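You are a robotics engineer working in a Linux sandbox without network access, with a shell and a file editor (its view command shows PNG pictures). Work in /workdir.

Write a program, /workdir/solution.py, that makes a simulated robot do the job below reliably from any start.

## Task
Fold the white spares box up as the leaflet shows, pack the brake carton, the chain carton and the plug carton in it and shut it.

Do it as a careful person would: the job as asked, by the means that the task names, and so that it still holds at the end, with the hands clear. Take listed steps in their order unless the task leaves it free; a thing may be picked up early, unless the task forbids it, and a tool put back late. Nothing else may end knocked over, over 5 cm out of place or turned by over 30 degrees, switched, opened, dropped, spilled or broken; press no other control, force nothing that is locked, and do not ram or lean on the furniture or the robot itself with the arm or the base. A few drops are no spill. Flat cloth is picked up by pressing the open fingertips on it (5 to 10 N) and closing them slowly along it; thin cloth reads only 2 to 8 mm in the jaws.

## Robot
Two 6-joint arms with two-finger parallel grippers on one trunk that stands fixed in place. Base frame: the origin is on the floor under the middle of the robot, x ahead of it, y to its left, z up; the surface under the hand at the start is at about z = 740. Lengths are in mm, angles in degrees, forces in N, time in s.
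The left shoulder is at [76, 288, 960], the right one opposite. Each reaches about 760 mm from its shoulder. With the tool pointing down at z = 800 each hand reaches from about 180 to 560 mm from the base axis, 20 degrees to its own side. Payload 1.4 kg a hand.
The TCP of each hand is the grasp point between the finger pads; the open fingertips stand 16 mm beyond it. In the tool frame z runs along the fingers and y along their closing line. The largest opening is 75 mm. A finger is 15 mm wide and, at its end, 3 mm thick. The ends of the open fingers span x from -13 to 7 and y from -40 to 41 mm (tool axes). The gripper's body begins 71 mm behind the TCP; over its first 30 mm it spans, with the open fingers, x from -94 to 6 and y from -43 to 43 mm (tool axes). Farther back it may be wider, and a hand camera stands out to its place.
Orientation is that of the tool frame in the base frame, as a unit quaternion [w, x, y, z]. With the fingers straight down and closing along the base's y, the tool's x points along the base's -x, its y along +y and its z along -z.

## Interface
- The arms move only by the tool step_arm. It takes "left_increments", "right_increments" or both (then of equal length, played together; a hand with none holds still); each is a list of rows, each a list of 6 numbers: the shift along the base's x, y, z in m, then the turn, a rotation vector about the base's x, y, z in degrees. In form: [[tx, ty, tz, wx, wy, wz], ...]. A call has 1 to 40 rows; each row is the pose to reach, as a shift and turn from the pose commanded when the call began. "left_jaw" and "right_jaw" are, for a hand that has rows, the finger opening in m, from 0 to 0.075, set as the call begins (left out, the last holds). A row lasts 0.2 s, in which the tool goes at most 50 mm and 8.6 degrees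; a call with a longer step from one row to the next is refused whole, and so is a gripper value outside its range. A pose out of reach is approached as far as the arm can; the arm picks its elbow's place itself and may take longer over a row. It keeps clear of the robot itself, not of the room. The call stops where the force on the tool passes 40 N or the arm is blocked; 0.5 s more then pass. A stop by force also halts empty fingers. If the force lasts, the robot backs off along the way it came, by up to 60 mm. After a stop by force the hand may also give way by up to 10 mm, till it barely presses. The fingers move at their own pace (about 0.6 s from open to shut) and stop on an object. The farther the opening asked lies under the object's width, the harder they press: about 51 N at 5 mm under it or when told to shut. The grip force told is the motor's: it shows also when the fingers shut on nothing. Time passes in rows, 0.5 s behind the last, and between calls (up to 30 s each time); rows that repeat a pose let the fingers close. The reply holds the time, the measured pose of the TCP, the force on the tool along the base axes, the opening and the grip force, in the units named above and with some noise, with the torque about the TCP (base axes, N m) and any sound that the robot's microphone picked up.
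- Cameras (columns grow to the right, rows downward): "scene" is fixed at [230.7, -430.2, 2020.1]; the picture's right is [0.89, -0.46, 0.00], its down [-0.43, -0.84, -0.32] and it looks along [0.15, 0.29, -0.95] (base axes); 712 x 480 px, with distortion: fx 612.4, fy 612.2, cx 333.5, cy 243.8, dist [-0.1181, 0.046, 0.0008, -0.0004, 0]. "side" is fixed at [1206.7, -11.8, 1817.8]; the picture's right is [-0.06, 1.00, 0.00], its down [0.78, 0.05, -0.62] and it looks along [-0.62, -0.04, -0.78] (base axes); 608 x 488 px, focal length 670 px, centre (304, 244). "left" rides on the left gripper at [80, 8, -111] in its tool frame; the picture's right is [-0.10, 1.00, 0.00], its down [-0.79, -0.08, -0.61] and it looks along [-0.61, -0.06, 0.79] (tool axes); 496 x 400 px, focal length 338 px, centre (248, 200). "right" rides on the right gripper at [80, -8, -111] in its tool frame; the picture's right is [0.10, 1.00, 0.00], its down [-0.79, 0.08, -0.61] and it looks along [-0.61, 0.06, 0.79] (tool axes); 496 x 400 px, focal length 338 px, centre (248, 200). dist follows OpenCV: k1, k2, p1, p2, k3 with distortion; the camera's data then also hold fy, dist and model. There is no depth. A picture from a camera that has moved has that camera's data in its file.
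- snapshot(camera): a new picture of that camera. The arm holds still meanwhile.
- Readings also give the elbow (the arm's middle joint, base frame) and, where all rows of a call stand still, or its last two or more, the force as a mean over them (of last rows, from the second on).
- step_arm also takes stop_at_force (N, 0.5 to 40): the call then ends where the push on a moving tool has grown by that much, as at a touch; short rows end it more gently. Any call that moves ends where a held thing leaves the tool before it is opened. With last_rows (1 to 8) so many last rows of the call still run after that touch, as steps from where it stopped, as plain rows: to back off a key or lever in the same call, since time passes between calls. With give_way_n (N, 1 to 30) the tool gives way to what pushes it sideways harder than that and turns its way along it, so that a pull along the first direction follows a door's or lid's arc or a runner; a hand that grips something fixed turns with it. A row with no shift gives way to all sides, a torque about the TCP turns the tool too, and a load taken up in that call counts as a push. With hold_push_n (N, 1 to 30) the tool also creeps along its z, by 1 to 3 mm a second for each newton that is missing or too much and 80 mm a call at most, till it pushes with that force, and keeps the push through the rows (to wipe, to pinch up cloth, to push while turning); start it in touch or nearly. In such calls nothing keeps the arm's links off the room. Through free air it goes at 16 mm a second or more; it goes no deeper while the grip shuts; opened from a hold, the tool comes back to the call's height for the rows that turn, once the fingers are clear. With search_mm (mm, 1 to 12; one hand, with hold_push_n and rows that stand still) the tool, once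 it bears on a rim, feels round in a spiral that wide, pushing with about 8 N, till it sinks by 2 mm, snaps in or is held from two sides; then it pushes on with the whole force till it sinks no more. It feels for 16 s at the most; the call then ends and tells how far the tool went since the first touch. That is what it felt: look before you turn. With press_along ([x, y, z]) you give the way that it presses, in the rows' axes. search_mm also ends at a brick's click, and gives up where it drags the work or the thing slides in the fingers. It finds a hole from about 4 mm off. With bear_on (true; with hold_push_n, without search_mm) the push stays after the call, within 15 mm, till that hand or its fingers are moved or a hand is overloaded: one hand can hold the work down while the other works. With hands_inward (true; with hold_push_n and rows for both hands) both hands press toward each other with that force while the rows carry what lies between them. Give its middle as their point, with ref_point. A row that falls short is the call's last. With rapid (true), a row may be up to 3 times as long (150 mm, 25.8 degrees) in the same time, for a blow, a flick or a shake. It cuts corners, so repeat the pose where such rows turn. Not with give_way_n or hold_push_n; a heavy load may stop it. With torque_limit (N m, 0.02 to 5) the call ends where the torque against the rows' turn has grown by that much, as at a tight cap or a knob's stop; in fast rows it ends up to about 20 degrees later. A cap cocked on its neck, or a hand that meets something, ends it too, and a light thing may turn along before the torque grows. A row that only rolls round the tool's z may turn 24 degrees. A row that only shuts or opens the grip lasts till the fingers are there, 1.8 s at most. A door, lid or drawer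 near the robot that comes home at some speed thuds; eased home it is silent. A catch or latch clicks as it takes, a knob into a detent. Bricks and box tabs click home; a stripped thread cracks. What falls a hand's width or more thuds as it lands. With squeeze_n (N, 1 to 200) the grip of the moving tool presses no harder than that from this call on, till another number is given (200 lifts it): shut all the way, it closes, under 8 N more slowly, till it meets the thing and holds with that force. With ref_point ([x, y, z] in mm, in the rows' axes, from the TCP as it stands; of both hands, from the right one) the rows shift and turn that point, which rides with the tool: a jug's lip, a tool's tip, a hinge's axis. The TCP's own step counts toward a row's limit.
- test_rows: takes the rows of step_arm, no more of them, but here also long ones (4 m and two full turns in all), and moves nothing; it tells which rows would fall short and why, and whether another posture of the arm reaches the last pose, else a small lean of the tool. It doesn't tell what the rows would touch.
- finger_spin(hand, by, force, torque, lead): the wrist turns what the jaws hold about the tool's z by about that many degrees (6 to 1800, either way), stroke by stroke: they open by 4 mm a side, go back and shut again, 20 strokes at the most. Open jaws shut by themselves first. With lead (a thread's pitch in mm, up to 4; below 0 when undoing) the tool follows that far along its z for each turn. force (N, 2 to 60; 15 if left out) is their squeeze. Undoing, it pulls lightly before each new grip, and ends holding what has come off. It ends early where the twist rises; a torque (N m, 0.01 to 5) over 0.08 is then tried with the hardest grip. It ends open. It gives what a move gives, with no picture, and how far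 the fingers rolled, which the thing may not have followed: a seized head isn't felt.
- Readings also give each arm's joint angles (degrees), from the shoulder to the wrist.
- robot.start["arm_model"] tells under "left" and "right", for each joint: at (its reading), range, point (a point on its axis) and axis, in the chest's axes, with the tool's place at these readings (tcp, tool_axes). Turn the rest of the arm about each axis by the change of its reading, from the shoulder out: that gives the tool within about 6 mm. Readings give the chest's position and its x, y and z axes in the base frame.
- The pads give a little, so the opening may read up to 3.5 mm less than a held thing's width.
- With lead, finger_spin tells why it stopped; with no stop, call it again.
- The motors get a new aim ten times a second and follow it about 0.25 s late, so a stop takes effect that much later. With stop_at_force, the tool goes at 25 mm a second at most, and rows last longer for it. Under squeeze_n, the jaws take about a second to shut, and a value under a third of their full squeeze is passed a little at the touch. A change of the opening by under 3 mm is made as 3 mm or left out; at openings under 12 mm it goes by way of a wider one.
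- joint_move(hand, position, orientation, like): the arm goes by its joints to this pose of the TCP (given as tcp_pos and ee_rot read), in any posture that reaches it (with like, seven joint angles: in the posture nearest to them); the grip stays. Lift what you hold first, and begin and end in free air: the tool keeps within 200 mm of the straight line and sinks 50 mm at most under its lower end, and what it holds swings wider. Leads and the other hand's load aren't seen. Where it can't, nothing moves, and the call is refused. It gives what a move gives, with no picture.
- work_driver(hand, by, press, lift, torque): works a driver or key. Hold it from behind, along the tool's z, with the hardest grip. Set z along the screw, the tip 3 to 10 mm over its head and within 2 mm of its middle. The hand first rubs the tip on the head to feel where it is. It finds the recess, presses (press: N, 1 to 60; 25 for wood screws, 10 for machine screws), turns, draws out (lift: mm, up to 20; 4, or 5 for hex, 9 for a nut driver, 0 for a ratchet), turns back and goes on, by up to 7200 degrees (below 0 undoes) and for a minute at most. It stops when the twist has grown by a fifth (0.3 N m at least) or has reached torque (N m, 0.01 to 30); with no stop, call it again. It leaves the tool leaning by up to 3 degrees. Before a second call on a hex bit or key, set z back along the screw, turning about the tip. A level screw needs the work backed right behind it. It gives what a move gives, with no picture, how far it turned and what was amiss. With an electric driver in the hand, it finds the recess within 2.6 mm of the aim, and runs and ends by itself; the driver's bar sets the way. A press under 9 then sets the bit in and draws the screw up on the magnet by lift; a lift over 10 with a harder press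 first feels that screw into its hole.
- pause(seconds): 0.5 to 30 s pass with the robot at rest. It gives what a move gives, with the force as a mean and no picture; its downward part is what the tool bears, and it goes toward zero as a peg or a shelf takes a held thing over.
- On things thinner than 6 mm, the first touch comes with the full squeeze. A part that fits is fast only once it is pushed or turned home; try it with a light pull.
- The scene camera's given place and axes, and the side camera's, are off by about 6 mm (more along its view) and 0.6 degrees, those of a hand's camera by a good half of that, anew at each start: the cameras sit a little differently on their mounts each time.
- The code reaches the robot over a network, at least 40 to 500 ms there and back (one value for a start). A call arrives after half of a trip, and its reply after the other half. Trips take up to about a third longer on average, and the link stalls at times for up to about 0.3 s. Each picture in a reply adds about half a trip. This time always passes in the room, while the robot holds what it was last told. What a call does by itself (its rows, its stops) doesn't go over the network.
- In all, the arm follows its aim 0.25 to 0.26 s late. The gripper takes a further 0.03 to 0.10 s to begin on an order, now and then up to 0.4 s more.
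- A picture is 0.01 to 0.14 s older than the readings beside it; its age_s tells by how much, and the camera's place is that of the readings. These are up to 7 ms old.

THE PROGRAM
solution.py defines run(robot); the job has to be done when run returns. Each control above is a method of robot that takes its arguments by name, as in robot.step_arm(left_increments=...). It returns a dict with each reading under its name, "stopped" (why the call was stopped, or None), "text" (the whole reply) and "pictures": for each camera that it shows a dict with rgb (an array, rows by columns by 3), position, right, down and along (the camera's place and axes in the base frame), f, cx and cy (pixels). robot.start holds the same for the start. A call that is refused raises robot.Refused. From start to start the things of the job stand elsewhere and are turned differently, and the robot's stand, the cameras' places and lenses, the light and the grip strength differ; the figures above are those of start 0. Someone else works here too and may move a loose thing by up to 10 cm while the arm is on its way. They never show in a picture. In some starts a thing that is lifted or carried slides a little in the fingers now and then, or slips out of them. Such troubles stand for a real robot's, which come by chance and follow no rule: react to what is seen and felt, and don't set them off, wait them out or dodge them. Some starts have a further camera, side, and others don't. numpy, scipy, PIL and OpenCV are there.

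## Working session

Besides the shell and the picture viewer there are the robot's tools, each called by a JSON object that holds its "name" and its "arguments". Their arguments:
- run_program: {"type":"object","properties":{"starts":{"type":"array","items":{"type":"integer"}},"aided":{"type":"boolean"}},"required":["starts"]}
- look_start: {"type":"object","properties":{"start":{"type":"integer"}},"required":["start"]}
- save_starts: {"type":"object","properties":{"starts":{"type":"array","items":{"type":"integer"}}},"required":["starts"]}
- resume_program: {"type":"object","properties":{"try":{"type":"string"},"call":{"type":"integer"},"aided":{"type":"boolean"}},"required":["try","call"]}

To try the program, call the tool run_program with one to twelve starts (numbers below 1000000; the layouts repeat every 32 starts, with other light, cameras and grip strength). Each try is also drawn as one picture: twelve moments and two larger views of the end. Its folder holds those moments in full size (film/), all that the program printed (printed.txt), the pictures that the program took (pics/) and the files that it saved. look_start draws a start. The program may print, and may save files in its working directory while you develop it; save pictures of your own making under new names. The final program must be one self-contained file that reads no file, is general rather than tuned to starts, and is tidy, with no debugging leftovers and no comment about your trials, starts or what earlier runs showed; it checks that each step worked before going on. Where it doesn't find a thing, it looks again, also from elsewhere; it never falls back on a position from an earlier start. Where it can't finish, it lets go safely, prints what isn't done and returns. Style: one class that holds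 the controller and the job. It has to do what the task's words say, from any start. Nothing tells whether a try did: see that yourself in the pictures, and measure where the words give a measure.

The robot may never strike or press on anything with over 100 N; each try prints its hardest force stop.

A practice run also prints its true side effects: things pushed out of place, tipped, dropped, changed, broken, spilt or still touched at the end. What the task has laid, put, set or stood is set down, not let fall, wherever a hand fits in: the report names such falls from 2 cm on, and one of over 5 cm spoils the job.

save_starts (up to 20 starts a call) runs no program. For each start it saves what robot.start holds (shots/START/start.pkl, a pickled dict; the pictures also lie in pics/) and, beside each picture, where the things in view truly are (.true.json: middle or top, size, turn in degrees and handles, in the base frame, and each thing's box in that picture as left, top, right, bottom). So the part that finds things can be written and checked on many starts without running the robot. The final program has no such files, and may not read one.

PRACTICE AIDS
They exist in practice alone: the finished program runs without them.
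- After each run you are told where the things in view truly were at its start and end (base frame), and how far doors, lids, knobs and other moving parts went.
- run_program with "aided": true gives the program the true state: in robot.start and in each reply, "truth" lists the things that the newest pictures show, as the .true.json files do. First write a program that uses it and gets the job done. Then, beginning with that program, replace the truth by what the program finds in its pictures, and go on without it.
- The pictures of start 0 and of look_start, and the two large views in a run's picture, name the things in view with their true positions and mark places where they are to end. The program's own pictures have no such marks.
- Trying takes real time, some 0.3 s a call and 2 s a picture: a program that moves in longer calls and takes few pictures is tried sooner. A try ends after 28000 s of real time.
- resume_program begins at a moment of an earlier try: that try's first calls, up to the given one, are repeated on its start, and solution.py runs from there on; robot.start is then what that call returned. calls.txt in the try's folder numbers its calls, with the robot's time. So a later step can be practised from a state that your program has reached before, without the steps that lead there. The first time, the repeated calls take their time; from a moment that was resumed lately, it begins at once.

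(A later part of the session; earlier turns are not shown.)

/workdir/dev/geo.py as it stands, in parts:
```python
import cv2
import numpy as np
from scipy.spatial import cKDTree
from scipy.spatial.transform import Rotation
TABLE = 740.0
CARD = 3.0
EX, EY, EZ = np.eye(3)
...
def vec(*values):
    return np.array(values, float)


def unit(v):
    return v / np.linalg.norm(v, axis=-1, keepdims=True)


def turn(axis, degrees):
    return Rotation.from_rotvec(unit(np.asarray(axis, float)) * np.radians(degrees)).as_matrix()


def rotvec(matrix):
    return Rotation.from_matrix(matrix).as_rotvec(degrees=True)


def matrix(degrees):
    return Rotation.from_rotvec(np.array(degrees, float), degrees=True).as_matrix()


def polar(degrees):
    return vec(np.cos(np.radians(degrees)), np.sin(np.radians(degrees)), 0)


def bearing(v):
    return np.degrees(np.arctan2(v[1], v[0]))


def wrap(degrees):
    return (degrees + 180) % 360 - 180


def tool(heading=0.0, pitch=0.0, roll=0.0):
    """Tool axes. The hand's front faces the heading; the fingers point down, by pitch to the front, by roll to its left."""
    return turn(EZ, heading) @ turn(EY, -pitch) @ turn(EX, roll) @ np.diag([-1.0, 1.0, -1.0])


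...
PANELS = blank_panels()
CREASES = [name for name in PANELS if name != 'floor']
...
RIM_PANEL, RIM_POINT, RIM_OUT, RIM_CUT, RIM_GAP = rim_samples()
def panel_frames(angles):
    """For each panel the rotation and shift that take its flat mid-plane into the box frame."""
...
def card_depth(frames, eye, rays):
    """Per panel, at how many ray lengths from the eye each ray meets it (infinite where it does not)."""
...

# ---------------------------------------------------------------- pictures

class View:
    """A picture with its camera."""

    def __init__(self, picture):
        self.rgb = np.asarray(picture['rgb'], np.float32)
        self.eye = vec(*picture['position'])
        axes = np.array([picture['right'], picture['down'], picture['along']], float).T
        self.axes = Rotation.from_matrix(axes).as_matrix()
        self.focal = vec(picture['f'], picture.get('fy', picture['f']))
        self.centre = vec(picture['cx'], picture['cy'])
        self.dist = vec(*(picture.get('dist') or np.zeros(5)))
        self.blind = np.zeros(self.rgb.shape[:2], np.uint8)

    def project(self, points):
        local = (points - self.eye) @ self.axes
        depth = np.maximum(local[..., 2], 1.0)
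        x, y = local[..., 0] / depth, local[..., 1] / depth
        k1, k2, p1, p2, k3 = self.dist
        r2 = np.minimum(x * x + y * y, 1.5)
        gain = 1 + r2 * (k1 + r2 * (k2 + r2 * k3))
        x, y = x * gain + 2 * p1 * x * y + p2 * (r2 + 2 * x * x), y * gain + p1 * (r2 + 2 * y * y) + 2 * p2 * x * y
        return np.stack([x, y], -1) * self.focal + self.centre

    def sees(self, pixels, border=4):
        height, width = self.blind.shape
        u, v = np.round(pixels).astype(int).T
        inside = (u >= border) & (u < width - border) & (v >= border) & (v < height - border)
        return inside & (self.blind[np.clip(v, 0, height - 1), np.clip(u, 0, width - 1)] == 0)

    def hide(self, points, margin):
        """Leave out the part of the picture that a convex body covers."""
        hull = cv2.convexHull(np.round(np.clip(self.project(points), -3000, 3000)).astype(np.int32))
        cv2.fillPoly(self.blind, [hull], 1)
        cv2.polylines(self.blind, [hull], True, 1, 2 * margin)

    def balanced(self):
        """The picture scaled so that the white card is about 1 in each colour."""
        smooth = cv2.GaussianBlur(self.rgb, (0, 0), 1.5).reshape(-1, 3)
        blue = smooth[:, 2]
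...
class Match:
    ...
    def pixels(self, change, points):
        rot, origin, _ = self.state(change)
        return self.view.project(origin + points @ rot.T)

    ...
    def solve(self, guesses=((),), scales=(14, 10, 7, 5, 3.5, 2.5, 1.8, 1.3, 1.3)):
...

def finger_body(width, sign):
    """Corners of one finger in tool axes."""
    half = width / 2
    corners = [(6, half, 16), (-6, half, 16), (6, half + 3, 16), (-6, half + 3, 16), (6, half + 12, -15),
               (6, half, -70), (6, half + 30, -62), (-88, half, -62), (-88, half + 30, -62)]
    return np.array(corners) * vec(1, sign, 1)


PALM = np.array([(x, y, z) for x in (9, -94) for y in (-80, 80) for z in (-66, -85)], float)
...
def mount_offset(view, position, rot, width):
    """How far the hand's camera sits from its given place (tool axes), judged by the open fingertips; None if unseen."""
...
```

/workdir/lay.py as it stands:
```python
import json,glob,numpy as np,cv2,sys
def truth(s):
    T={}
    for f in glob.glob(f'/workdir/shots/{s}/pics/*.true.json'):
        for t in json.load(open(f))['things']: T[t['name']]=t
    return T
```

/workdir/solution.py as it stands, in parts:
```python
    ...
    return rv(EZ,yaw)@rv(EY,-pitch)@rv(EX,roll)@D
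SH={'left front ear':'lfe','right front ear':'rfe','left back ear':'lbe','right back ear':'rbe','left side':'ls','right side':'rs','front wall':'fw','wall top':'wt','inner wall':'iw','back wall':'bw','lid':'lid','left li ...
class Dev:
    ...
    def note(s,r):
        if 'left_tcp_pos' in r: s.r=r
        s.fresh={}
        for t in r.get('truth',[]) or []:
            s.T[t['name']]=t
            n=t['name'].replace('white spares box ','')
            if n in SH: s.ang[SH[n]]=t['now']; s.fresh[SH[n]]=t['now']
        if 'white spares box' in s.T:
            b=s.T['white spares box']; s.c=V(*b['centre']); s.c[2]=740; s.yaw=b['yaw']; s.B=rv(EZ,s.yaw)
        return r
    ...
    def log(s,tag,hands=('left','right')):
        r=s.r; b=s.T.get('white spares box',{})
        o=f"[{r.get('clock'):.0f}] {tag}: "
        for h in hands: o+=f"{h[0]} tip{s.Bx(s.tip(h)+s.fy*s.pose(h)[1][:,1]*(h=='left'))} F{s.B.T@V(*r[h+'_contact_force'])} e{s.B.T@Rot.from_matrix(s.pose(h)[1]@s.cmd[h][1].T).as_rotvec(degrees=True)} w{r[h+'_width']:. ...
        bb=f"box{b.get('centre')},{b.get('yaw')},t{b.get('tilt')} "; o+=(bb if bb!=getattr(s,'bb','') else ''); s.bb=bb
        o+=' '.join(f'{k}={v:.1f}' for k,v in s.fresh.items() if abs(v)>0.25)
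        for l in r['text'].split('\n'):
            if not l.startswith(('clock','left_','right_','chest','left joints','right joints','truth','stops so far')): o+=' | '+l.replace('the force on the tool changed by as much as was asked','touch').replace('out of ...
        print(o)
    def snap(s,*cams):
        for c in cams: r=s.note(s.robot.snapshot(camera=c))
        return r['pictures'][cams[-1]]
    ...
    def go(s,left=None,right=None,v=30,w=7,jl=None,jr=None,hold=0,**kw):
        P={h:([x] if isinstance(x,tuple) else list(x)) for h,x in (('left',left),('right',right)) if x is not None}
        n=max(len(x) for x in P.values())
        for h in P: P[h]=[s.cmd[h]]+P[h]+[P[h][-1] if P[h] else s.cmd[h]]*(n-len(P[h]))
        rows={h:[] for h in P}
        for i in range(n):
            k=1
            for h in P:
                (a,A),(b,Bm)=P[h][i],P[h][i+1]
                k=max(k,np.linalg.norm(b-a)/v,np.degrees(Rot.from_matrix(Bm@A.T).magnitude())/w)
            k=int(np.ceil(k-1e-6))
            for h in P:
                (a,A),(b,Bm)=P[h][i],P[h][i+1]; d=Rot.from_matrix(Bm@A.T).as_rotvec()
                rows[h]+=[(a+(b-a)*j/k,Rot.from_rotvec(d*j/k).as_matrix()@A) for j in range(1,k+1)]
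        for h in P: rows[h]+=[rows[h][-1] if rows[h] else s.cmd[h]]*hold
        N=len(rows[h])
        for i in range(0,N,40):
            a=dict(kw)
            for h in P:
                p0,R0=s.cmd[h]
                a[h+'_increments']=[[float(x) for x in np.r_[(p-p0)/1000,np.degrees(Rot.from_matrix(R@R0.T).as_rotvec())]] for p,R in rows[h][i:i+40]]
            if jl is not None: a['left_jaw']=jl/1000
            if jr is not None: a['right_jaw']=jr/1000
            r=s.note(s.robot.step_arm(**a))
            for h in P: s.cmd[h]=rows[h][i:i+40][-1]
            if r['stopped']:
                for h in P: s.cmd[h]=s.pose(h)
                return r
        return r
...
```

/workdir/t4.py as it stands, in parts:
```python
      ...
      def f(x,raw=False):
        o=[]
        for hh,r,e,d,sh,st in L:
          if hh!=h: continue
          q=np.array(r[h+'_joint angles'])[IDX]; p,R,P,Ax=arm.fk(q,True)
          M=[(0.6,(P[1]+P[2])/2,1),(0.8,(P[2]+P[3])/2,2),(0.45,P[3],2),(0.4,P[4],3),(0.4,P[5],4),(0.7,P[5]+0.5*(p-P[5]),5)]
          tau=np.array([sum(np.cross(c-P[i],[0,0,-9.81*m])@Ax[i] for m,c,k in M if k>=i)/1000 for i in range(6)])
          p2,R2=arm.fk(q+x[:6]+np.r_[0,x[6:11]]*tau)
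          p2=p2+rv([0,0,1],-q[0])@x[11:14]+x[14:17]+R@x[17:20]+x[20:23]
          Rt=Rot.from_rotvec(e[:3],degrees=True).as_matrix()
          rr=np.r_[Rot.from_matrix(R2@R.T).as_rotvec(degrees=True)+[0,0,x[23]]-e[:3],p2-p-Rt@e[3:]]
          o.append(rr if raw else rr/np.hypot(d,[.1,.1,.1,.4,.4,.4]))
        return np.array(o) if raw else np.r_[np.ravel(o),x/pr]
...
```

View /tmp/a.png

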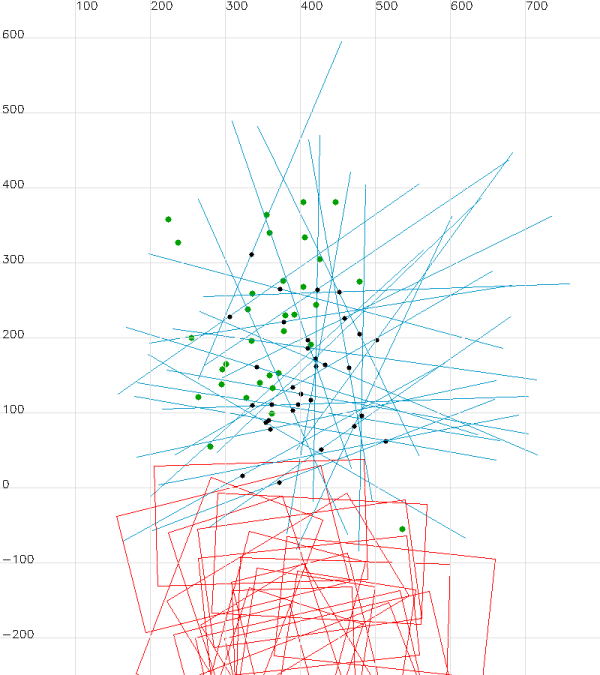

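```bash
cd /workdir && python3 - <<'E'
src=open('dev/geo.py').read()
head=src[:src.index('# ---------------------------------------------------------------- pictures')]
head=head.replace("import cv2\n","from types import SimpleNamespace\n\nimport cv2\n")
head=head.replace('''def polar(degrees):''','''def from_quaternion(q):
    return Rotation.from_quat([*q[1:], q[0]]).as_matrix()


def polar(degrees):''').replace('''def turn(axis, degrees):
    return Rotation.from_rotvec(unit(np.asarray(axis, float)) * np.radians(degrees)).as_matrix()
''','''def turn(axis, degrees):
    x, y, z = unit(np.asarray(axis, float))
    cross, angle = np.array([[0, -z, y], [z, 0, -x], [-y, x, 0]]), np.radians(degrees)
    return np.eye(3) + np.sin(angle) * cross + (1 - np.cos(angle)) * cross @ cross
''')
open('dev/a_geo.py','w').write(head)
tail=src[src.index('def finger_body'):].replace('view.project(','project(view, ')
mid='''# ---------------------------------------------------------------- pictures

def view_of(picture):
    axes = np.array([picture['right'], picture['down'], picture['along']], float).T
    rgb = np.asarray(picture['rgb'], np.float32)
    dist = picture.get('dist')
    return SimpleNamespace(rgb=rgb, eye=vec(*picture['position']), axes=Rotation.from_matrix(axes).as_matrix(),
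                           focal=vec(picture['f'], picture.get('fy', picture['f'])), centre=vec(picture['cx'], picture['cy']),
                           dist=np.zeros(5) if dist is None else vec(*dist), blind=np.zeros(rgb.shape[:2], np.uint8))


def project(view, points):
    local = (points - view.eye) @ view.axes
    depth = np.maximum(local[..., 2], 1.0)
    x, y = local[..., 0] / depth, local[..., 1] / depth
    k1, k2, p1, p2, k3 = view.dist
    r2 = np.minimum(x * x + y * y, 1.5)
    gain = 1 + r2 * (k1 + r2 * (k2 + r2 * k3))
    x, y = x * gain + 2 * p1 * x * y + p2 * (r2 + 2 * x * x), y * gain + p1 * (r2 + 2 * y * y) + 2 * p2 * x * y
    return np.stack([x, y], -1) * view.focal + view.centre


def sees(view, pixels, border=4):
    height, width = view.blind.shape
    u, v = np.round(pixels).astype(int).T
    inside = (u >= border) & (u < width - border) & (v >= border) & (v < height - border)
    return inside & (view.blind[np.clip(v, 0, height - 1), np.clip(u, 0, width - 1)] == 0)


def hide(view, points, margin):
    """Leave out the part of the picture that a convex body covers."""
    hull = cv2.convexHull(np.round(np.clip(project(view, points), -3000, 3000)).astype(np.int32))
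    cv2.fillPoly(view.blind, [hull], 1)
    cv2.polylines(view.blind, [hull], True, 1, 2 * margin)


def balanced(view):
    """The picture scaled so that the white card is about 1 in each colour."""
    smooth = cv2.GaussianBlur(view.rgb, (0, 0), 1.5).reshape(-1, 3)
    blue = smooth[:, 2]
    return view.rgb / np.median(smooth[blue >= 0.9 * np.percentile(blue, 98)], 0)


def sample(image, pixels):
    return ndimage.map_coordinates(image, pixels.T[::-1], order=1, mode='nearest')


def card_edges(view):
    """Pixels where white card borders on brown (the table or a cut edge), and the directions out of the card."""
    colour = cv2.GaussianBlur(balanced(view), (0, 0), 0.8)
    level = np.sqrt(colour[..., 2])
    gx, gy = (cv2.Sobel(level, cv2.CV_32F, *order, scale=1 / 8) for order in ((1, 0), (0, 1)))
    strength = np.hypot(gx, gy)
    v, u = np.nonzero((strength > 0.018) & (view.blind == 0))
    place, here = np.stack([u, v], 1).astype(float), strength[v, u]
    out = -np.stack([gx[v, u], gy[v, u]], 1) / here[:, None]
    before, after = sample(strength, place - out), sample(strength, place + out)
    brown = (colour[..., 0] - colour[..., 2]) / (colour[..., 0] + colour[..., 2] + 0.04)
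    inner = sample(brown, place - 3.5 * out)
    outer = np.maximum(sample(brown, place + 1.5 * out), sample(brown, place + 3 * out))
    keep = (here >= before) & (here > after) & (inner < 0.16) & (outer > inner + 0.06)
    keep &= sample(colour[..., 2], place - 3 * out) > 0.3
    shift = 0.5 * (before - after) / np.minimum(before - 2 * here + after, -1e-6)
    return (place + np.clip(shift, -0.5, 0.5)[:, None] * out)[keep], out[keep].astype(float)


def rims(view, blank, chosen=slice(None), face=None):
    """Rim points on the faces turned to the camera (box frame), their outward and face directions, and which faces these are."""
    rots, shifts = (np.array(part)[RIM_PANEL[chosen]] for part in zip(*panel_frames(blank.angles).values()))
    points = np.einsum('nij,nj->ni', rots, RIM_POINT[chosen]) + shifts
    if face is None:
        face = np.sign((((view.eye - blank.origin) @ blank.rot - points) * rots[:, :, 2]).sum(1))
    normal = face[:, None] * rots[:, :, 2]
    return points + CARD / 2 * normal, np.einsum('nij,nj->ni', rots, RIM_OUT[chosen]), normal, face


def blank_pixels(view, blank, points):
    return project(view, blank.origin + points @ blank.rot.T)


def visible_rims(view, blank):
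    """The rim points that should show as edges, their faces, their pixels and their outward directions in the picture."""
    points, out, normal, face = rims(view, blank)
    frames, eye = panel_frames(blank.angles), (view.eye - blank.origin) @ blank.rot
    pixels, rays = blank_pixels(view, blank, points), points - eye
    chosen = np.flatnonzero(sees(view, pixels) & (-(unit(rays) * normal).sum(1) > 0.08) & ~(RIM_GAP & ((rays * out).sum(1) < 0)))
    nearest = card_depth(frames, eye, rays[chosen]).min(0)
    beyond = card_depth(frames, eye, (rays + 2 * out - CARD * normal)[chosen]).min(0)
    clear = nearest > 1 - 2.5 / np.linalg.norm(rays[chosen], axis=1)
    chosen = chosen[clear & (RIM_CUT[chosen] | np.isinf(beyond))]
    points, out, pixels = points[chosen], out[chosen], pixels[chosen]
    along = blank_pixels(view, blank, points + np.cross(normal[chosen], out)) - pixels
    across = unit(np.stack([along[:, 1], -along[:, 0]], 1) + 1e-9)
    across *= np.sign((across * (blank_pixels(view, blank, points + out) - pixels)).sum(1))[:, None]
    return chosen, face[chosen], pixels, across


def fit_blank(view, blank, pivot, spread, loose, guesses=({},), scales=(14, 10, 7, 5, 3.5, 2.5, 1.8, 1.3, 1.3)):
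    """Fit the blank's rims to the edges in a view; None where too little of it shows.

    spread is the doubt of its pose (three turns about the pivot, three shifts), loose that of single creases;
    a guess names creases that start from another angle."""
    edges, normals = card_edges(view)
    spread = vec(*spread, *loose.values())

    def changed(change):
        tilt = matrix(change[:3])
        angles = {**blank.angles, **{name: blank.angles[name] + c for name, c in zip(loose, change[6:])}}
        return SimpleNamespace(rot=tilt @ blank.rot, origin=pivot + tilt @ (blank.origin - pivot) + change[3:6], angles=angles)

    def refine(change):
        for scale in scales:
            chosen, face, pixels, across = visible_rims(view, changed(change))
            if len(chosen) < 12:
                return None
            weight = 2.0 * max(scale, 2.0)
            distance, index = cKDTree(np.hstack([edges, weight * normals])).query(np.hstack([pixels, weight * across]))
            miss = ((edges[index] - pixels) * across).sum(1)
            trust = np.clip(1 - (distance / (2.5 * scale)) ** 2, 0, None) ** 2 / (2 * scale) ** 2
            nudged = [changed(c) for c in change + 0.01 * np.eye(len(change))]
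            slopes = np.stack([((blank_pixels(view, b, rims(view, b, chosen, face)[0]) - pixels) * across).sum(1) / 0.01
                               for b in nudged], 1)
            covariance = np.linalg.inv(slopes.T @ (slopes * trust[:, None]) + np.diag(spread ** -2))
            change = change + covariance @ (slopes.T @ (trust * miss) - change / spread ** 2)
        hit = distance < 2.5
        support = {name: int(hit[RIM_PANEL[chosen] == i].sum()) for i, name in enumerate(PANELS)}
        return SimpleNamespace(blank=changed(change), covariance=covariance, found=hit.sum(), share=hit.mean(), support=support,
                               score=hit.sum() - 0.4 * (~hit).sum())

    if len(edges) < 20:
        return None
    starts = [vec(*np.zeros(6), *(guess.get(name, blank.angles[name]) - blank.angles[name] for name in loose)) for guess in guesses]
    return max(filter(None, map(refine, starts)), key=lambda fit: fit.score, default=None)


'''
open('dev/b_pic.py','w').write(mid+tail+'\n\n')
h=open('dev/a_geo.py').read().replace("from scipy.spatial import","from scipy import ndimage\nfrom scipy.spatial import");open('dev/a_geo.py','w').write(h)
E
cat > dev/c_arm.py <<'E'
# ---------------------------------------------------------------- the arms

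JOINTS = [0, 1, 3, 4, 5, 6]
# What sets a hand off its readings: six joint offsets (degrees), the give of five joints (degrees per N m), a shift (mm).
ERROR_SPREAD = vec(0.5, 0.5, 0.5, 4, 4, 4, 0.3, 0.3, 1, 1, 1, 8, 8, 8)


def arm_of(start, hand):
    model = start['arm_model'][hand]
    chest, axes = vec(*start['chest position']), np.array(start['chest axes'], float)
    return SimpleNamespace(home=vec(*model['at'])[JOINTS], limits=np.array(model['range'], float)[JOINTS],
                           points=chest + np.array(model['point'])[JOINTS] @ axes, axes=unit(np.array(model['axis'])[JOINTS] @ axes),
                           tcp=chest + vec(*model['tcp']) @ axes,
                           rot=Rotation.from_matrix((np.array(model['tool_axes']) @ axes).T).as_matrix())


def forward(arm, joints):
    """The tool's place and axes, and the points and axes of the joints."""
    rot, shift, points, axes = np.eye(3), np.zeros(3), [], []
    for point, axis, angle in zip(arm.points, arm.axes, joints - arm.home):
        points.append(rot @ point + shift)
        axes.append(rot @ axis)
        rot = rot @ turn(axis, angle)
        shift = points[-1] - rot @ point
    return rot @ arm.tcp + shift, rot @ arm.rot, np.array(points), np.array(axes)


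def inverse(arm, pose, margin=0.0):
    """Joint angles for a pose, and by how many millimetres they miss it."""
    heading = bearing(pose[0] - arm.points[0])
    joints = vec(-heading, 50, 70, 40, 90, np.clip(wrap(bearing(-pose[1][:, 0]) - heading), -110, 110))
    for _ in range(40):
        place, rot, points, axes = forward(arm, joints)
        miss = np.r_[pose[0] - place, 3.5 * rotvec(pose[1] @ rot.T)]
        if np.linalg.norm(miss) < 0.1:
            break
        slopes = np.r_[np.radians(np.cross(axes, place - points)).T, 3.5 * axes.T]
        step = slopes.T @ np.linalg.solve(slopes @ slopes.T + 0.008 * np.eye(6), miss)
        joints = np.clip(joints + step * min(1, 20 / np.abs(step).max()), arm.limits[:, 0] + margin, arm.limits[:, 1] - margin)
    return joints, np.linalg.norm(miss)


def hand_error(arm, joints, errors):
    """The shift and the rotation that take the read pose of a hand to its true pose."""
    def bent(angles):
        place, rot, points, axes = forward(arm, angles)
        masses = [(0.6, points[1:3].mean(0), 1), (0.8, points[2:4].mean(0), 2), (0.45, points[3], 2), (0.4, points[4], 3),
                  (0.4, points[5], 4), (0.7, (points[5] + place) / 2, 5)]
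        load = vec(*(sum(mass * (centre - points[i]) for mass, centre, link in masses if link >= i) @ np.cross(axes[i], EZ)
                     for i in range(1, 6))) * 0.00981
        true_place, true_rot, _, _ = forward(arm, angles + errors[:6] + np.r_[0, errors[6:11] * load])
        return true_place - place, true_rot @ rot.T

    shift, rot = bent(joints)
    return shift - bent(arm.home)[0] + errors[11:], rot


E
cat > dev/d_core.py <<'E'
# ---------------------------------------------------------------- the job

HANDS = ('left', 'right')
ERRORS = {'left': slice(0, 14), 'right': slice(14, 28)}
PLACE = slice(28, 31)
PARKED = {'left': (vec(280, 480, 1000), tool(40)), 'right': (vec(280, -450, 1000), tool(-30))}
OPEN = 75.0
TIP = 16.0
DOWN = [0, 0, -1]


class BoxFolder:
    def __init__(self, robot):
        self.robot, self.reply = robot, robot.start
        self.arms = {hand: arm_of(robot.start, hand) for hand in HANDS}
        self.state = np.zeros(31)
        self.covariance = np.diag(np.r_[ERROR_SPREAD, ERROR_SPREAD, 15, 15, 3] ** 2)
        self.angles = dict.fromkeys(CREASES, 0.0)
        self.doubts = dict.fromkeys(CREASES, 0.0)
        self.mounts = {hand: [] for hand in HANDS}
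        self.aims = {hand: self.pose(hand) for hand in HANDS}

    # ------------------------------------------------------------ readings

    def call(self, control, **arguments):
        reply = getattr(self.robot, control)(**arguments)
        self.reply = {**self.reply, **reply}
        return reply

    def read_pose(self, hand):
        return vec(*self.reply[hand + '_tcp_pos']), from_quaternion(self.reply[hand + '_ee_rot'])

    def joints(self, hand):
        return vec(*self.reply[hand + '_joint angles'])[JOINTS]

    def pose(self, hand, state=None):
        """Where the hand truly is, as far as its errors are known."""
        place, rot = self.read_pose(hand)
        shift, tilt = hand_error(self.arms[hand], self.joints(hand), (self.state if state is None else state)[ERRORS[hand]])
        return place + shift, tilt @ rot

    def as_read(self, hand, pose):
        """What the hand reads when it truly is at a pose."""
        arm, errors = self.arms[hand], self.state[ERRORS[hand]]
        shift, tilt = hand_error(arm, inverse(arm, pose)[0] - errors[:6], errors)
        return pose[0] - shift, tilt.T @ pose[1]

    def reaches(self, hand, pose, margin=3.0):
        return inverse(self.arms[hand], self.as_read(hand, pose), margin)[1] < 1

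    def width(self, hand):
        return self.reply[hand + '_width']

    def force(self, hand):
        return vec(*self.reply[hand + '_contact_force'])

    # ------------------------------------------------------------ the box

    def blank(self, state=None):
        x, y, yaw = (self.state if state is None else state)[PLACE]
        return SimpleNamespace(rot=turn(EZ, yaw), origin=vec(x, y, TABLE), angles=dict(self.angles))

    def at(self, point, axes, finger=0.0):
        """The pose that puts a fingertip (finger: its place along the tool's y) at a point; all in the box frame."""
        blank = self.blank()
        return blank.origin + blank.rot @ (vec(*point) - axes @ vec(0, finger, TIP)), blank.rot @ axes

    def tip(self, hand, finger=0.0):
        """Where a fingertip is, in the box frame."""
        blank, (place, rot) = self.blank(), self.pose(hand)
        return (place + rot @ vec(0, finger, TIP) - blank.origin) @ blank.rot

    def disturbed(self, shift=4.0, angle=2.0):
        self.covariance[PLACE, PLACE] += np.diag(vec(shift, shift, angle) ** 2)

    def expect(self, doubt, angles):
        self.angles.update(angles)
        self.doubts.update(dict.fromkeys(angles, doubt))

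    # ------------------------------------------------------------ moving

    def move(self, hand, *poses, speed=40.0, spin=8.0, rest=0, jaw=None, **options):
        """Lead a hand through true poses (speed and spin per row); tells whether it was stopped."""
        keys = [self.as_read(hand, pose) for pose in (self.aims[hand], *poses)]
        rows = []
        for (place, rot), (next_place, next_rot) in zip(keys, keys[1:]):
            swing = rotvec(next_rot @ rot.T)
            count = int(np.ceil(max(np.linalg.norm(next_place - place) / speed, np.linalg.norm(swing) / spin, 0.01)))
            rows += [(place + share * (next_place - place), matrix(share * swing) @ rot) for share in np.arange(1, count + 1) / count]
        rows += [keys[-1]] * rest
        if jaw is not None:
            options[hand + '_jaw'] = float(np.clip(jaw, 0, OPEN)) / 1000
        place, rot = keys[0]
        for first in range(0, len(rows), 40):
            part = rows[first:first + 40]
            options[hand + '_increments'] = [[*map(float, (p - place) / 1000), *map(float, rotvec(r @ rot.T))] for p, r in part]
            if self.call('step_arm', **options)['stopped']:
                self.aims[hand] = self.pose(hand)
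                return True
            place, rot = part[-1]
        self.aims[hand] = poses[-1] if poses else self.aims[hand]
        return False

    def settle(self, hand, pose, within=1.0, tries=3):
        """Bring a free hand to a pose by its readings; tells how far off it stays."""
        for attempt in range(tries + 1):
            now = self.pose(hand)
            miss = max(np.linalg.norm(pose[0] - now[0]), np.linalg.norm(rotvec(pose[1] @ now[1].T)))
            if miss < within or attempt == tries:
                break
            self.aims[hand] = now
            self.move(hand, pose)
        self.aims[hand] = pose
        return miss

    # ------------------------------------------------------------ looking

    def hand_view(self, hand):
        """A new picture of a hand's camera, put where the camera truly is."""
        view = view_of(self.call('snapshot', camera=hand)['pictures'][hand])
        read_place, read_rot = self.read_pose(hand)
        width = self.width(hand)
        if width > 40 and len(self.mounts[hand]) < 9:
            offset = mount_offset(view, read_place, read_rot, width)
            self.mounts[hand] += [] if offset is None else [offset]
        place, rot = self.pose(hand)
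        mount = np.median(self.mounts[hand], 0) if self.mounts[hand] else np.zeros(3)
        view.eye = place + rot @ ((view.eye - read_place) @ read_rot + mount)
        view.axes = rot @ read_rot.T @ view.axes
        for owner in HANDS:
            place, rot = self.pose(owner)
            bodies = [finger_body(self.width(owner), sign) for sign in (-1, 1)] + [PALM] + ([] if owner == hand else [WRIST])
            for body in bodies:
                points = place + body @ rot.T
                if owner == hand or ((points - view.eye) @ view.axes[:, 2]).min() > 20:
                    hide(view, points, 6)
        return view

    def look(self, hand, guesses=({},)):
        """Fit the box in a hand's picture, and learn from it the box's place, its creases and the hand's errors."""
        view = self.hand_view(hand)
        place, rot = self.pose(hand)
        self.covariance[ERRORS[hand], ERRORS[hand]] += np.diag(np.r_[np.zeros(3), np.full(3, 0.1), np.zeros(5), np.full(3, 0.3)] ** 2)
        used = np.r_[ERRORS[hand], PLACE]

        def misfit(state, seen):
            blank, (hand_place, hand_rot) = self.blank(state), self.pose(hand, state)
            seen_rot = hand_rot @ rot.T @ seen.rot
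            return np.r_[rotvec(seen_rot @ blank.rot.T), blank.rot @ ((hand_place - blank.origin) @ blank.rot - (place - seen.origin) @ seen.rot) * -1]

        def slopes(state, seen):
            result, now = np.zeros((6, len(state))), misfit(state, seen)
            for i in used:
                result[:, i] = (misfit(state + 0.01 * np.eye(len(state))[i], seen) - now) / 0.01
            return result

        slope = slopes(self.state, self.blank())
        spread = 1.5 * np.sqrt(np.diag(slope @ self.covariance @ slope.T)) + vec(1, 1, 1, 2, 2, 2)
        loose = {name: doubt for name, doubt in self.doubts.items() if doubt > 0}
        fit = fit_blank(view, self.blank(), place, spread, loose, guesses)
        self.report(hand, view, fit)
        if fit is None or fit.found < 25 or fit.share < 0.45:
            return None
        noise = fit.covariance[:6, :6] + np.diag(vec(0.15, 0.15, 0.15, 0.4, 0.4, 0.4) ** 2)
        state = self.state
        for _ in range(2):
            gain = self.covariance @ slope.T @ np.linalg.inv(slope @ self.covariance @ slope.T + noise)
            state = self.state - gain @ (misfit(state, fit.blank) + slope @ (self.state - state))
            last, slope = slope, slopes(state, fit.blank)
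        aims = {owner: self.as_read(owner, self.aims[owner]) for owner in HANDS}
        self.state, self.covariance = state, self.covariance - gain @ last @ self.covariance
        for owner, (aim_place, aim_rot) in aims.items():
            shift, tilt = hand_error(self.arms[owner], self.joints(owner), state[ERRORS[owner]])
            self.aims[owner] = aim_place + shift, tilt @ aim_rot
        for name, variance in zip(loose, np.diag(fit.covariance)[6:]):
            self.angles[name], self.doubts[name] = fit.blank.angles[name], max(np.sqrt(variance), 2.0)
        return fit

E
cat >> dev/b_pic.py <<'E'
WRIST = np.array([(x, y, z) for x in (105, -94) for y in (-55, 55) for z in (-85, -260)], float)


E
cat > dev/z_dev.py <<'E'
    def report(self, hand, view, fit):
        pass


import pickle
np.set_printoptions(precision=1,suppress=True,linewidth=200)
SH={'left front ear':'lfe','right front ear':'rfe','left back ear':'lbe','right back ear':'rbe','left side':'ls','right side':'rs','front wall':'fw','wall top':'wt','inner wall':'iw','back wall':'bw','lid':'lid','left lid wing':'lw','right lid wing':'rw','lid flap':'flap'}
MY={'lfe':'left front ear','rfe':'right front ear','lbe':'left back ear','rbe':'right back ear','ls':'left side','rs':'right side','fw':'front','wt':'top','iw':'inner','bw':'back','lid':'lid','lw':'left wing','rw':'right wing','flap':'flap'}
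def overlay(view,blank):
    im=view.rgb[...,::-1].astype(np.uint8).copy(); im[view.blind>0]//=2
    for u,v in card_edges(view)[0]: im[int(round(v))%im.shape[0],int(round(u))%im.shape[1]]=(0,200,0)
    if blank is not None:
        for u,v in visible_rims(view,blank)[2]: cv2.circle(im,(int(round(u)),int(round(v))),1,(0,0,255),-1)
    return im
class Dev(BoxFolder):
    verbose=True
    def __init__(s,robot):
        s.T={}; s.ang={}; s.shown={}; s.n=0; s.calls=0; s.note(robot.start); super().__init__(robot)
    def note(s,r):
        for t in r.get('truth',[]) or []:
            s.T[t['name']]=t; n=t['name'].replace('white spares box ','')
            if n in SH: s.ang[SH[n]]=t['now']
    def call(s,control,**a):
        r=super().call(control,**a); s.note(r); s.calls+=1
        x=[l for l in r['text'].split('\n') if l and not l.startswith(('clock','left_','right_','chest','left joints','right joints','truth','stops so far'))]
        if x and control!='snapshot': print(f'   #{s.calls}',' | '.join(l.replace('the force on the tool changed by as much as was asked','touch').replace('out of reach, approached as far as the arm can','SHORT')[:120] for l in x))
        return r
    def truth_box(s):
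        b=s.T['white spares box']; return vec(*b['centre'][:2],b['yaw'])
    def changed(s):
        o=' '.join(f'{k}={v:.0f}' for k,v in s.ang.items() if abs(v-s.shown.get(k,0))>0.9)
        for k,v in s.ang.items():
            if abs(v-s.shown.get(k,0))>0.9: s.shown[k]=v
        if 'white spares box' in s.T:
            b=(*s.truth_box().astype(int).tolist(),s.T['white spares box']['tilt'])
            if b!=s.shown.get('box'): s.shown['box']=b; o+=f' box{b}'
        return o
    def log(s,tag,*hands,finger=0):
        o=f"[{s.reply['clock']:.0f} #{s.calls}] {tag}:"
        for h in hands: o+=f" {h[0]} tip{s.tip(h,finger)} F{(s.force(h)@s.blank().rot).round().astype(int)} w{s.width(h):.0f}"
        print(o,s.changed())
    def report(s,hand,view,fit):
        s.n+=1; cv2.imwrite(f'look{s.calls:03d}.png',cv2.rotate(overlay(view,fit and fit.blank),cv2.ROTATE_180))
    def look(s,hand,guesses=({},)):
        before=s.state[PLACE].copy(); a0=dict(s.angles); fit=super().look(hand,guesses)
        if fit is None: print(f'   #{s.calls} look {hand[0]} FAILED'); return fit
        if s.verbose: print(f'   #{s.calls} look {hand[0]} {fit.found}/{fit.share:.2f} moved{s.state[PLACE]-before}',' '.join(f"{k}={s.angles[m]:.0f}±{s.doubts[m]:.0f}({s.ang.get(k,-1):.0f})" for k,m in MY.items() if abs(s.angles[m]-a0[m])>3 or abs(s.angles[m]-s.ang.get(k,s.angles[m]))>4))
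        return fit
    def save(s,name):
        pickle.dump({k:v for k,v in s.__dict__.items() if k not in('robot','reply')},open(f'/workdir/state_{name}.pkl' if False else f'state_{name}.pkl','wb')); print(f'SAVED {name} at call {s.calls}')
E
cat > mk.sh <<'E'
#!/bin/bash
# ./mk.sh eN.py  -> solution.py (dev build)
cd /workdir/dev; cat a_geo.py b_pic.py c_arm.py d_core.py $(ls e_job*.py 2>/dev/null) z_dev.py "$@" > ../solution.py; python3 -m py_compile ../solution.py
E
cat > /tmp/t5.py <<'E'
import sys,pickle,time
exec(open('/workdir/solution.py').read())
for S in (0,13,26,14):
    out,st=pickle.load(open(f'/workdir/runs/023_start{S}/data.pkl','rb'))
    class R:
        start=st
        def snapshot(self,camera): return {**cur['r'],'pictures':{camera:cur['pic']}}
    s=Dev(R()); s.report=lambda *a:None; s.verbose=S==0; s.state[PLACE]=vec(*out[1]['c'][:2],out[1]['yaw'])+[5,-5,1]
    t=time.time()
    for cur in out[1:-1]:
        s.reply={**s.reply,**cur['r']}; s.aims={h:s.pose(h) for h in HANDS}
        p0=s.tip(cur['h']); s.look(cur['h']); print((s.tip(cur['h'])-p0),end='') if S else 0
    print('\n',S,s.state[:14],s.state[14:28],s.state[PLACE]-vec(*out[1]['c'][:2],out[1]['yaw']),time.time()-t)
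E
echo > dev/x0.py; ./mk.sh x0.py; cd /tmp; python3 /tmp/t5.py
```

```text
   #1 look l 111/0.82 moved[-1.2  9.4 -0.5] 
   #2 look l 62/0.76 moved[-0.5  0.4 -0. ] 
   #3 look l 141/0.91 moved[ 0.2 -0.2 -0.7] 
   #4 look l 79/0.75 moved[-0.2 -0.1 -0.2] 
   #5 look l 103/0.83 moved[-0.5  0.4  0. ] 
   #6 look l FAILED
   #7 look l 57/0.95 moved[ 0.2 -0.  -0. ] 
   #8 look l 79/0.79 moved[-0.1 -0.1 -0.1] 
   #9 look l 62/0.81 moved[ 0.  0. -0.] 
   #10 look l 108/0.92 moved[-0.   0.2  0.1] 
   #11 look l 59/0.75 moved[ 0. -0.  0.] 
   #12 look r 162/0.90 moved[ 0.3 -1.4  0. ] 
   #13 look r 130/0.87 moved[-0.4 -0.1 -0. ] 
   #14 look r 152/0.88 moved[-0.7 -0.2 -0. ] 
   #15 look r 116/0.84 moved[-0.  -0.2  0.2] 

 0 [-0.3 -0.1  0.2 -3.4  0.7 -0.3  0.  -0.1  0.5  0.1  0.6 -0.1 -4.3 -0.5] [-0.3  0.1  0.1 -1.7  0.3  2.1  0.   0.   0.5  0.   0.   1.   2.6 -0.7] [ 1.9  3.1 -0.1] 1.8773627281188965
[6.1 6.1 0.2][-0.9 -0.8 -0.1][1.5 0.4 0.1][-1.   0.8 -0.9][0.9 1.2 0.6][0.4 0.3 0.1][-0.3 -0.8  0. ][-0.4  0.3 -0.3][-0.4  0.3  0. ][0.5 0.1 0.5][ 0.1 -0.2  0.1][14.8  3.5 -8.8][-1.   1.2  0. ][-0.3  0.1 -0.3][-0.6  0.9 -0.2]
 13 [ 0.2 -0.1  0.2 -0.7  0.8 -4.1  0.  -0.   0.5  0.3  0.1 -1.2 -5.7 -0.4] [ 0.1 -0.  -0.1  4.3 -0.3 -1.2  0.   0.   0.6 -0.  -0.   3.2  6.2  0.9] [-1.  -5.6  0.8] 1.893129825592041
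[10.5  5.6 -0.9][-1.3 -2.4  0. ][ 0.   1.6 -0.3][ 0.2 -0.2  0.2][ 0.9  1.5 -1.4][0.4 0.5 0. ][-0.5 -0.   0.2][-0.4 -0.2 -0.2][-0.   0.5  0.3][0.8 0.4 0.5][-0.2 -0.2 -0.1][-0.8  4.  -4. ][ 0.7  0.6 -0.2][ 0.4  0.  -1.5][-1.3 -0.1  0.2]
 26 [-0.1 -0.   0.3 -3.5  0.   2.2  0.   0.   0.3 -0.3  0.2  0.7 -4.2 -0.1] [-0.1 -0.  -0.   1.7  0.8 -1.4 -0.  -0.   0.5  0.  -0.   0.3  1.6 -0.2] [2.8 4.4 0.6] 1.853708267211914
[-2.7 10.   0.7][1.8 0.2 0.3][ 0.3  0.  -0.6][-0.1  0.4 -0. ][-0.2  0.3 -0.9][-0.7 -0.1  0.2][-0.3 -0.  -0.3][-0.  -0.2 -0.1][ 0.7 -0.1 -0. ][0.5 0.2 0.8][ 0.2  0.2 -0.1][  9.6 -12.4  -3.9][0.6 0.7 0.2][ 0.2 -0.2 -2.1][0.5 0.2 0.2]
 14 [-0.   0.1  0.1  5.6  1.2  0.3  0.   0.   0.5  0.4  0.4  3.9  7.3  0.5] [ 0.   0.1  0.1 -0.2  0.2  3.1 -0.   0.1  0.4 -0.  -0.  -1.3 -7.3 -3.7] [-2.4 -5.5 -0.1] 1.9185075759887695
```

```bash
cd /workdir
python3 - <<'E'
s=open('/workdir/dev/d_core.py').read()
s=s.replace("""            seen_rot = hand_rot @ rot.T @ seen.rot
            return np.r_[rotvec(seen_rot @ blank.rot.T), blank.rot @ ((hand_place - blank.origin) @ blank.rot - (place - seen.origin) @ seen.rot) * -1]
""","""            in_box = blank.origin + blank.rot @ seen.rot.T @ (place - seen.origin)
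            return np.r_[rotvec(hand_rot @ rot.T @ seen.rot @ blank.rot.T), hand_place - in_box]
""")
open('/workdir/dev/d_core.py','w').write(s)
E
cat > dev/e_job1.py <<'E'
    def radial(self, hand, place):
        return bearing(place - self.arms[hand].points[0])

    def leaning(self, hand, place, rot, most=50):
        """The pose with the least forward lean about the fingertips at which the hand reaches a place."""
        tip = place + TIP * rot[:, 2]
        for lean in range(0, most + 1, 5):
            leaned = turn(polar(self.radial(hand, place) - 90), lean) @ rot
            if self.reaches(hand, (tip - TIP * leaned[:, 2], leaned)):
                break
        return tip - TIP * leaned[:, 2], leaned

    def travel(self, hand, pose, height=110.0, jaw=None):
        """Go to a pose from above, with the fingertips no lower than height on the way."""
        def raised(place, rot):
            return self.leaning(hand, place + EZ * max(0.0, TABLE + height + TIP - place[2]), rot)

        way = [raised(*self.aims[hand]), raised(*pose)]
        twists = [wrap(bearing(-rot[:, 0]) - self.radial(hand, place)) for place, rot in way]
        if abs(twists[0] - twists[1]) > 100:
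            middle = (way[0][0] + way[1][0]) / 2
            way.insert(1, self.leaning(hand, middle, tool(self.radial(hand, middle) + np.mean(twists))))
        return self.move(hand, *way, pose, jaw=jaw)

    def study(self, hand):
        """Look at the box in several postures, to learn the hand's errors."""
        centre = self.blank().origin
        heading = self.radial(hand, centre)
        for height, back, pitch, roll in ((140, 40, 0, 0), (80, 20, 10, 30), (80, 20, 10, -30), (80, 0, 35, 0)):
            rot = tool(heading, pitch, roll)
            place = centre + height * EZ - back * polar(heading) - TIP * rot[:, 2]
            self.travel(hand, self.leaning(hand, place, rot), height=80, jaw=OPEN)
            self.look(hand)

    # ------------------------------------------------------------ folding a panel that lies on the table

    def astride(self, name, side, pitch=0.0):
        """Poses of jaws that stand across the crease of a panel whose parent lies flat.

        The function returned takes a point (out from the crease, up from the table), the roll of the hand in the sense
        of the fold, and which place between the fingertips (out from their middle) is to be at that point."""
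        _, point, outward, _ = PANELS[name]
        outward = vec(*outward, 0)
        middle = vec(*point, 0) + vec(*OUTLINES[name].mean(0), 0) * (1 - np.abs(outward))
        upright = tool(bearing(outward) - 90 * side, pitch)

        def pose(out, up, roll=0.0, finger=0.0):
            return self.at(middle + out * outward + up * EZ, turn(np.cross(outward, EZ), roll) @ upright, side * finger)
        return pose

    def prise_up(self, hand, name, pose, roll, gap=10.0, squeeze=13, push=22):
        """One fingertip pins the parent panel, the other takes the panel's edge and the hand rolls it up."""
        span = DEPTHS[name] * np.cos(np.radians(self.angles[name]))
        width = span + gap
        press = dict(hold_push_n=push, bear_on=True, press_along=DOWN)
        middle = (span - gap) / 2
        self.move(hand, pose(middle, 8, -3), speed=15, jaw=width + 13, squeeze_n=200)
        self.settle(hand, pose(middle, 6, -3))
        self.log('hover', hand)
        self.move(hand, pose(middle, -8, -3), speed=2, stop_at_force=5)
        self.log('touch', hand)
        self.move(hand, rest=2, jaw=width - 1)
        self.log('closed', hand)
        self.move(hand, rest=4, **press)
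        self.log('press', hand)
        self.move(hand, rest=4, jaw=10, squeeze_n=squeeze, **press)
        self.log('squeeze', hand)
        self.aims[hand] = self.pose(hand)
        place, rot = self.aims[hand]
        outward = self.blank().rot @ vec(*PANELS[name][2], 0)
        pivot = place + TIP * rot[:, 2] - outward * self.width(hand) / 2

        def rolled(angle, lift=0.0):
            swing = turn(np.cross(outward, EZ), angle)
            return pivot + swing @ (place - pivot) + lift * EZ, swing @ rot

        for a in (8, 16, 28):
            self.move(hand, rolled(a), spin=2, **press)
            self.log(f'roll {a}', hand)
        self.move(hand, rolled(roll), spin=3, **press)
        self.log(f'roll {roll}', hand)
        self.call('pause', seconds=3)
        self.log('dwell', hand)
        self.move(hand, rolled(roll, 8), rest=2, jaw=OPEN, squeeze_n=200)
        self.move(hand, rolled(roll, 25), pose(10, 65))
        self.expect(15, {name: 30})
        self.disturbed()

    def pinch(self, hand, name, pose, roll):
        """Take a raised panel by its faces; the hand's roll sets the panel at 90 degrees plus roll."""
        angle, depth = self.angles[name], DEPTHS[name]
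        hold = (depth - 24) * polar(90 + roll)[:2] + (0, CARD / 2)
        edge = depth * polar(angle)[:2] + (0, CARD / 2)
        start = (edge[0] + 7, max(hold[1] + 20 * np.sin(np.radians(roll)), 7))
        self.move(hand, pose(start[0], edge[1] + 25, roll, 20), pose(*start, roll, 20), speed=15, jaw=40)
        self.settle(hand, pose(*start, roll, 20))
        self.log('beside', hand)
        self.move(hand, pose(*hold, roll), speed=6)
        self.log('under', hand)
        self.move(hand, rest=5, jaw=0, squeeze_n=40)
        self.log('pinched', hand)
        return 0.5 < self.width(hand) < 6

    def bend_over(self, hand, name, pose, start, end):
        """Turn a pinched panel about its crease, let the crease creep, and let go."""
        def held(roll):
            return pose(*((DEPTHS[name] - 24) * polar(90 + roll)[:2] + (0, CARD / 2 - 1)), roll)

        self.move(hand, *map(held, np.linspace(start, end, 6)), spin=5)
        self.log('over', hand)
        self.settle(hand, held(end), within=3, tries=1)
        self.call('pause', seconds=4)
        self.log('dwell', hand)
        self.move(hand, *map(held, np.linspace(end, -5, 4)), spin=6)
        self.move(hand, rest=2, jaw=30, squeeze_n=200)
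        self.move(hand, pose(10, 65), jaw=30)
        self.expect(10, {name: 75})
        self.disturbed()

E
python3 - <<'E'
s=open('/workdir/dev/d_core.py').read()
s=s.replace("OPEN = 75.0","DEPTHS = {'left side': 48, 'right side': 48, 'left wing': 40, 'right wing': 40, 'flap': 40}\nOPEN = 75.0")
open('/workdir/dev/d_core.py','w').write(s)
E
cat > dev/x1.py <<'E'
def run(robot):
    s=Dev(robot); L='left'
    s.move('right',PARKED['right'])
    print([k for k in s.reply if k in('pictures','truth')], list(s.reply.get('pictures',{})))
    s.state[PLACE]=s.truth_box()
    s.study(L); print(s.state[:14])
    name='left side'; pose=s.astride(name,1)
    s.travel(L,pose(10,65),height=70); s.look(L)
    s.prise_up(L,name,pose,45); s.look(L,({},{name:5},{name:50})); s.log('rest',L)
    if s.angles[name]>20:
        s.pinch(L,name,pose,-30); s.bend_over(L,name,pose,-30,45); s.move(L,rest=1,jaw=OPEN); s.look(L,({},{name:50})); s.log('rest',L)
E
./mk.sh x1.py
```

```text
(no output)
```

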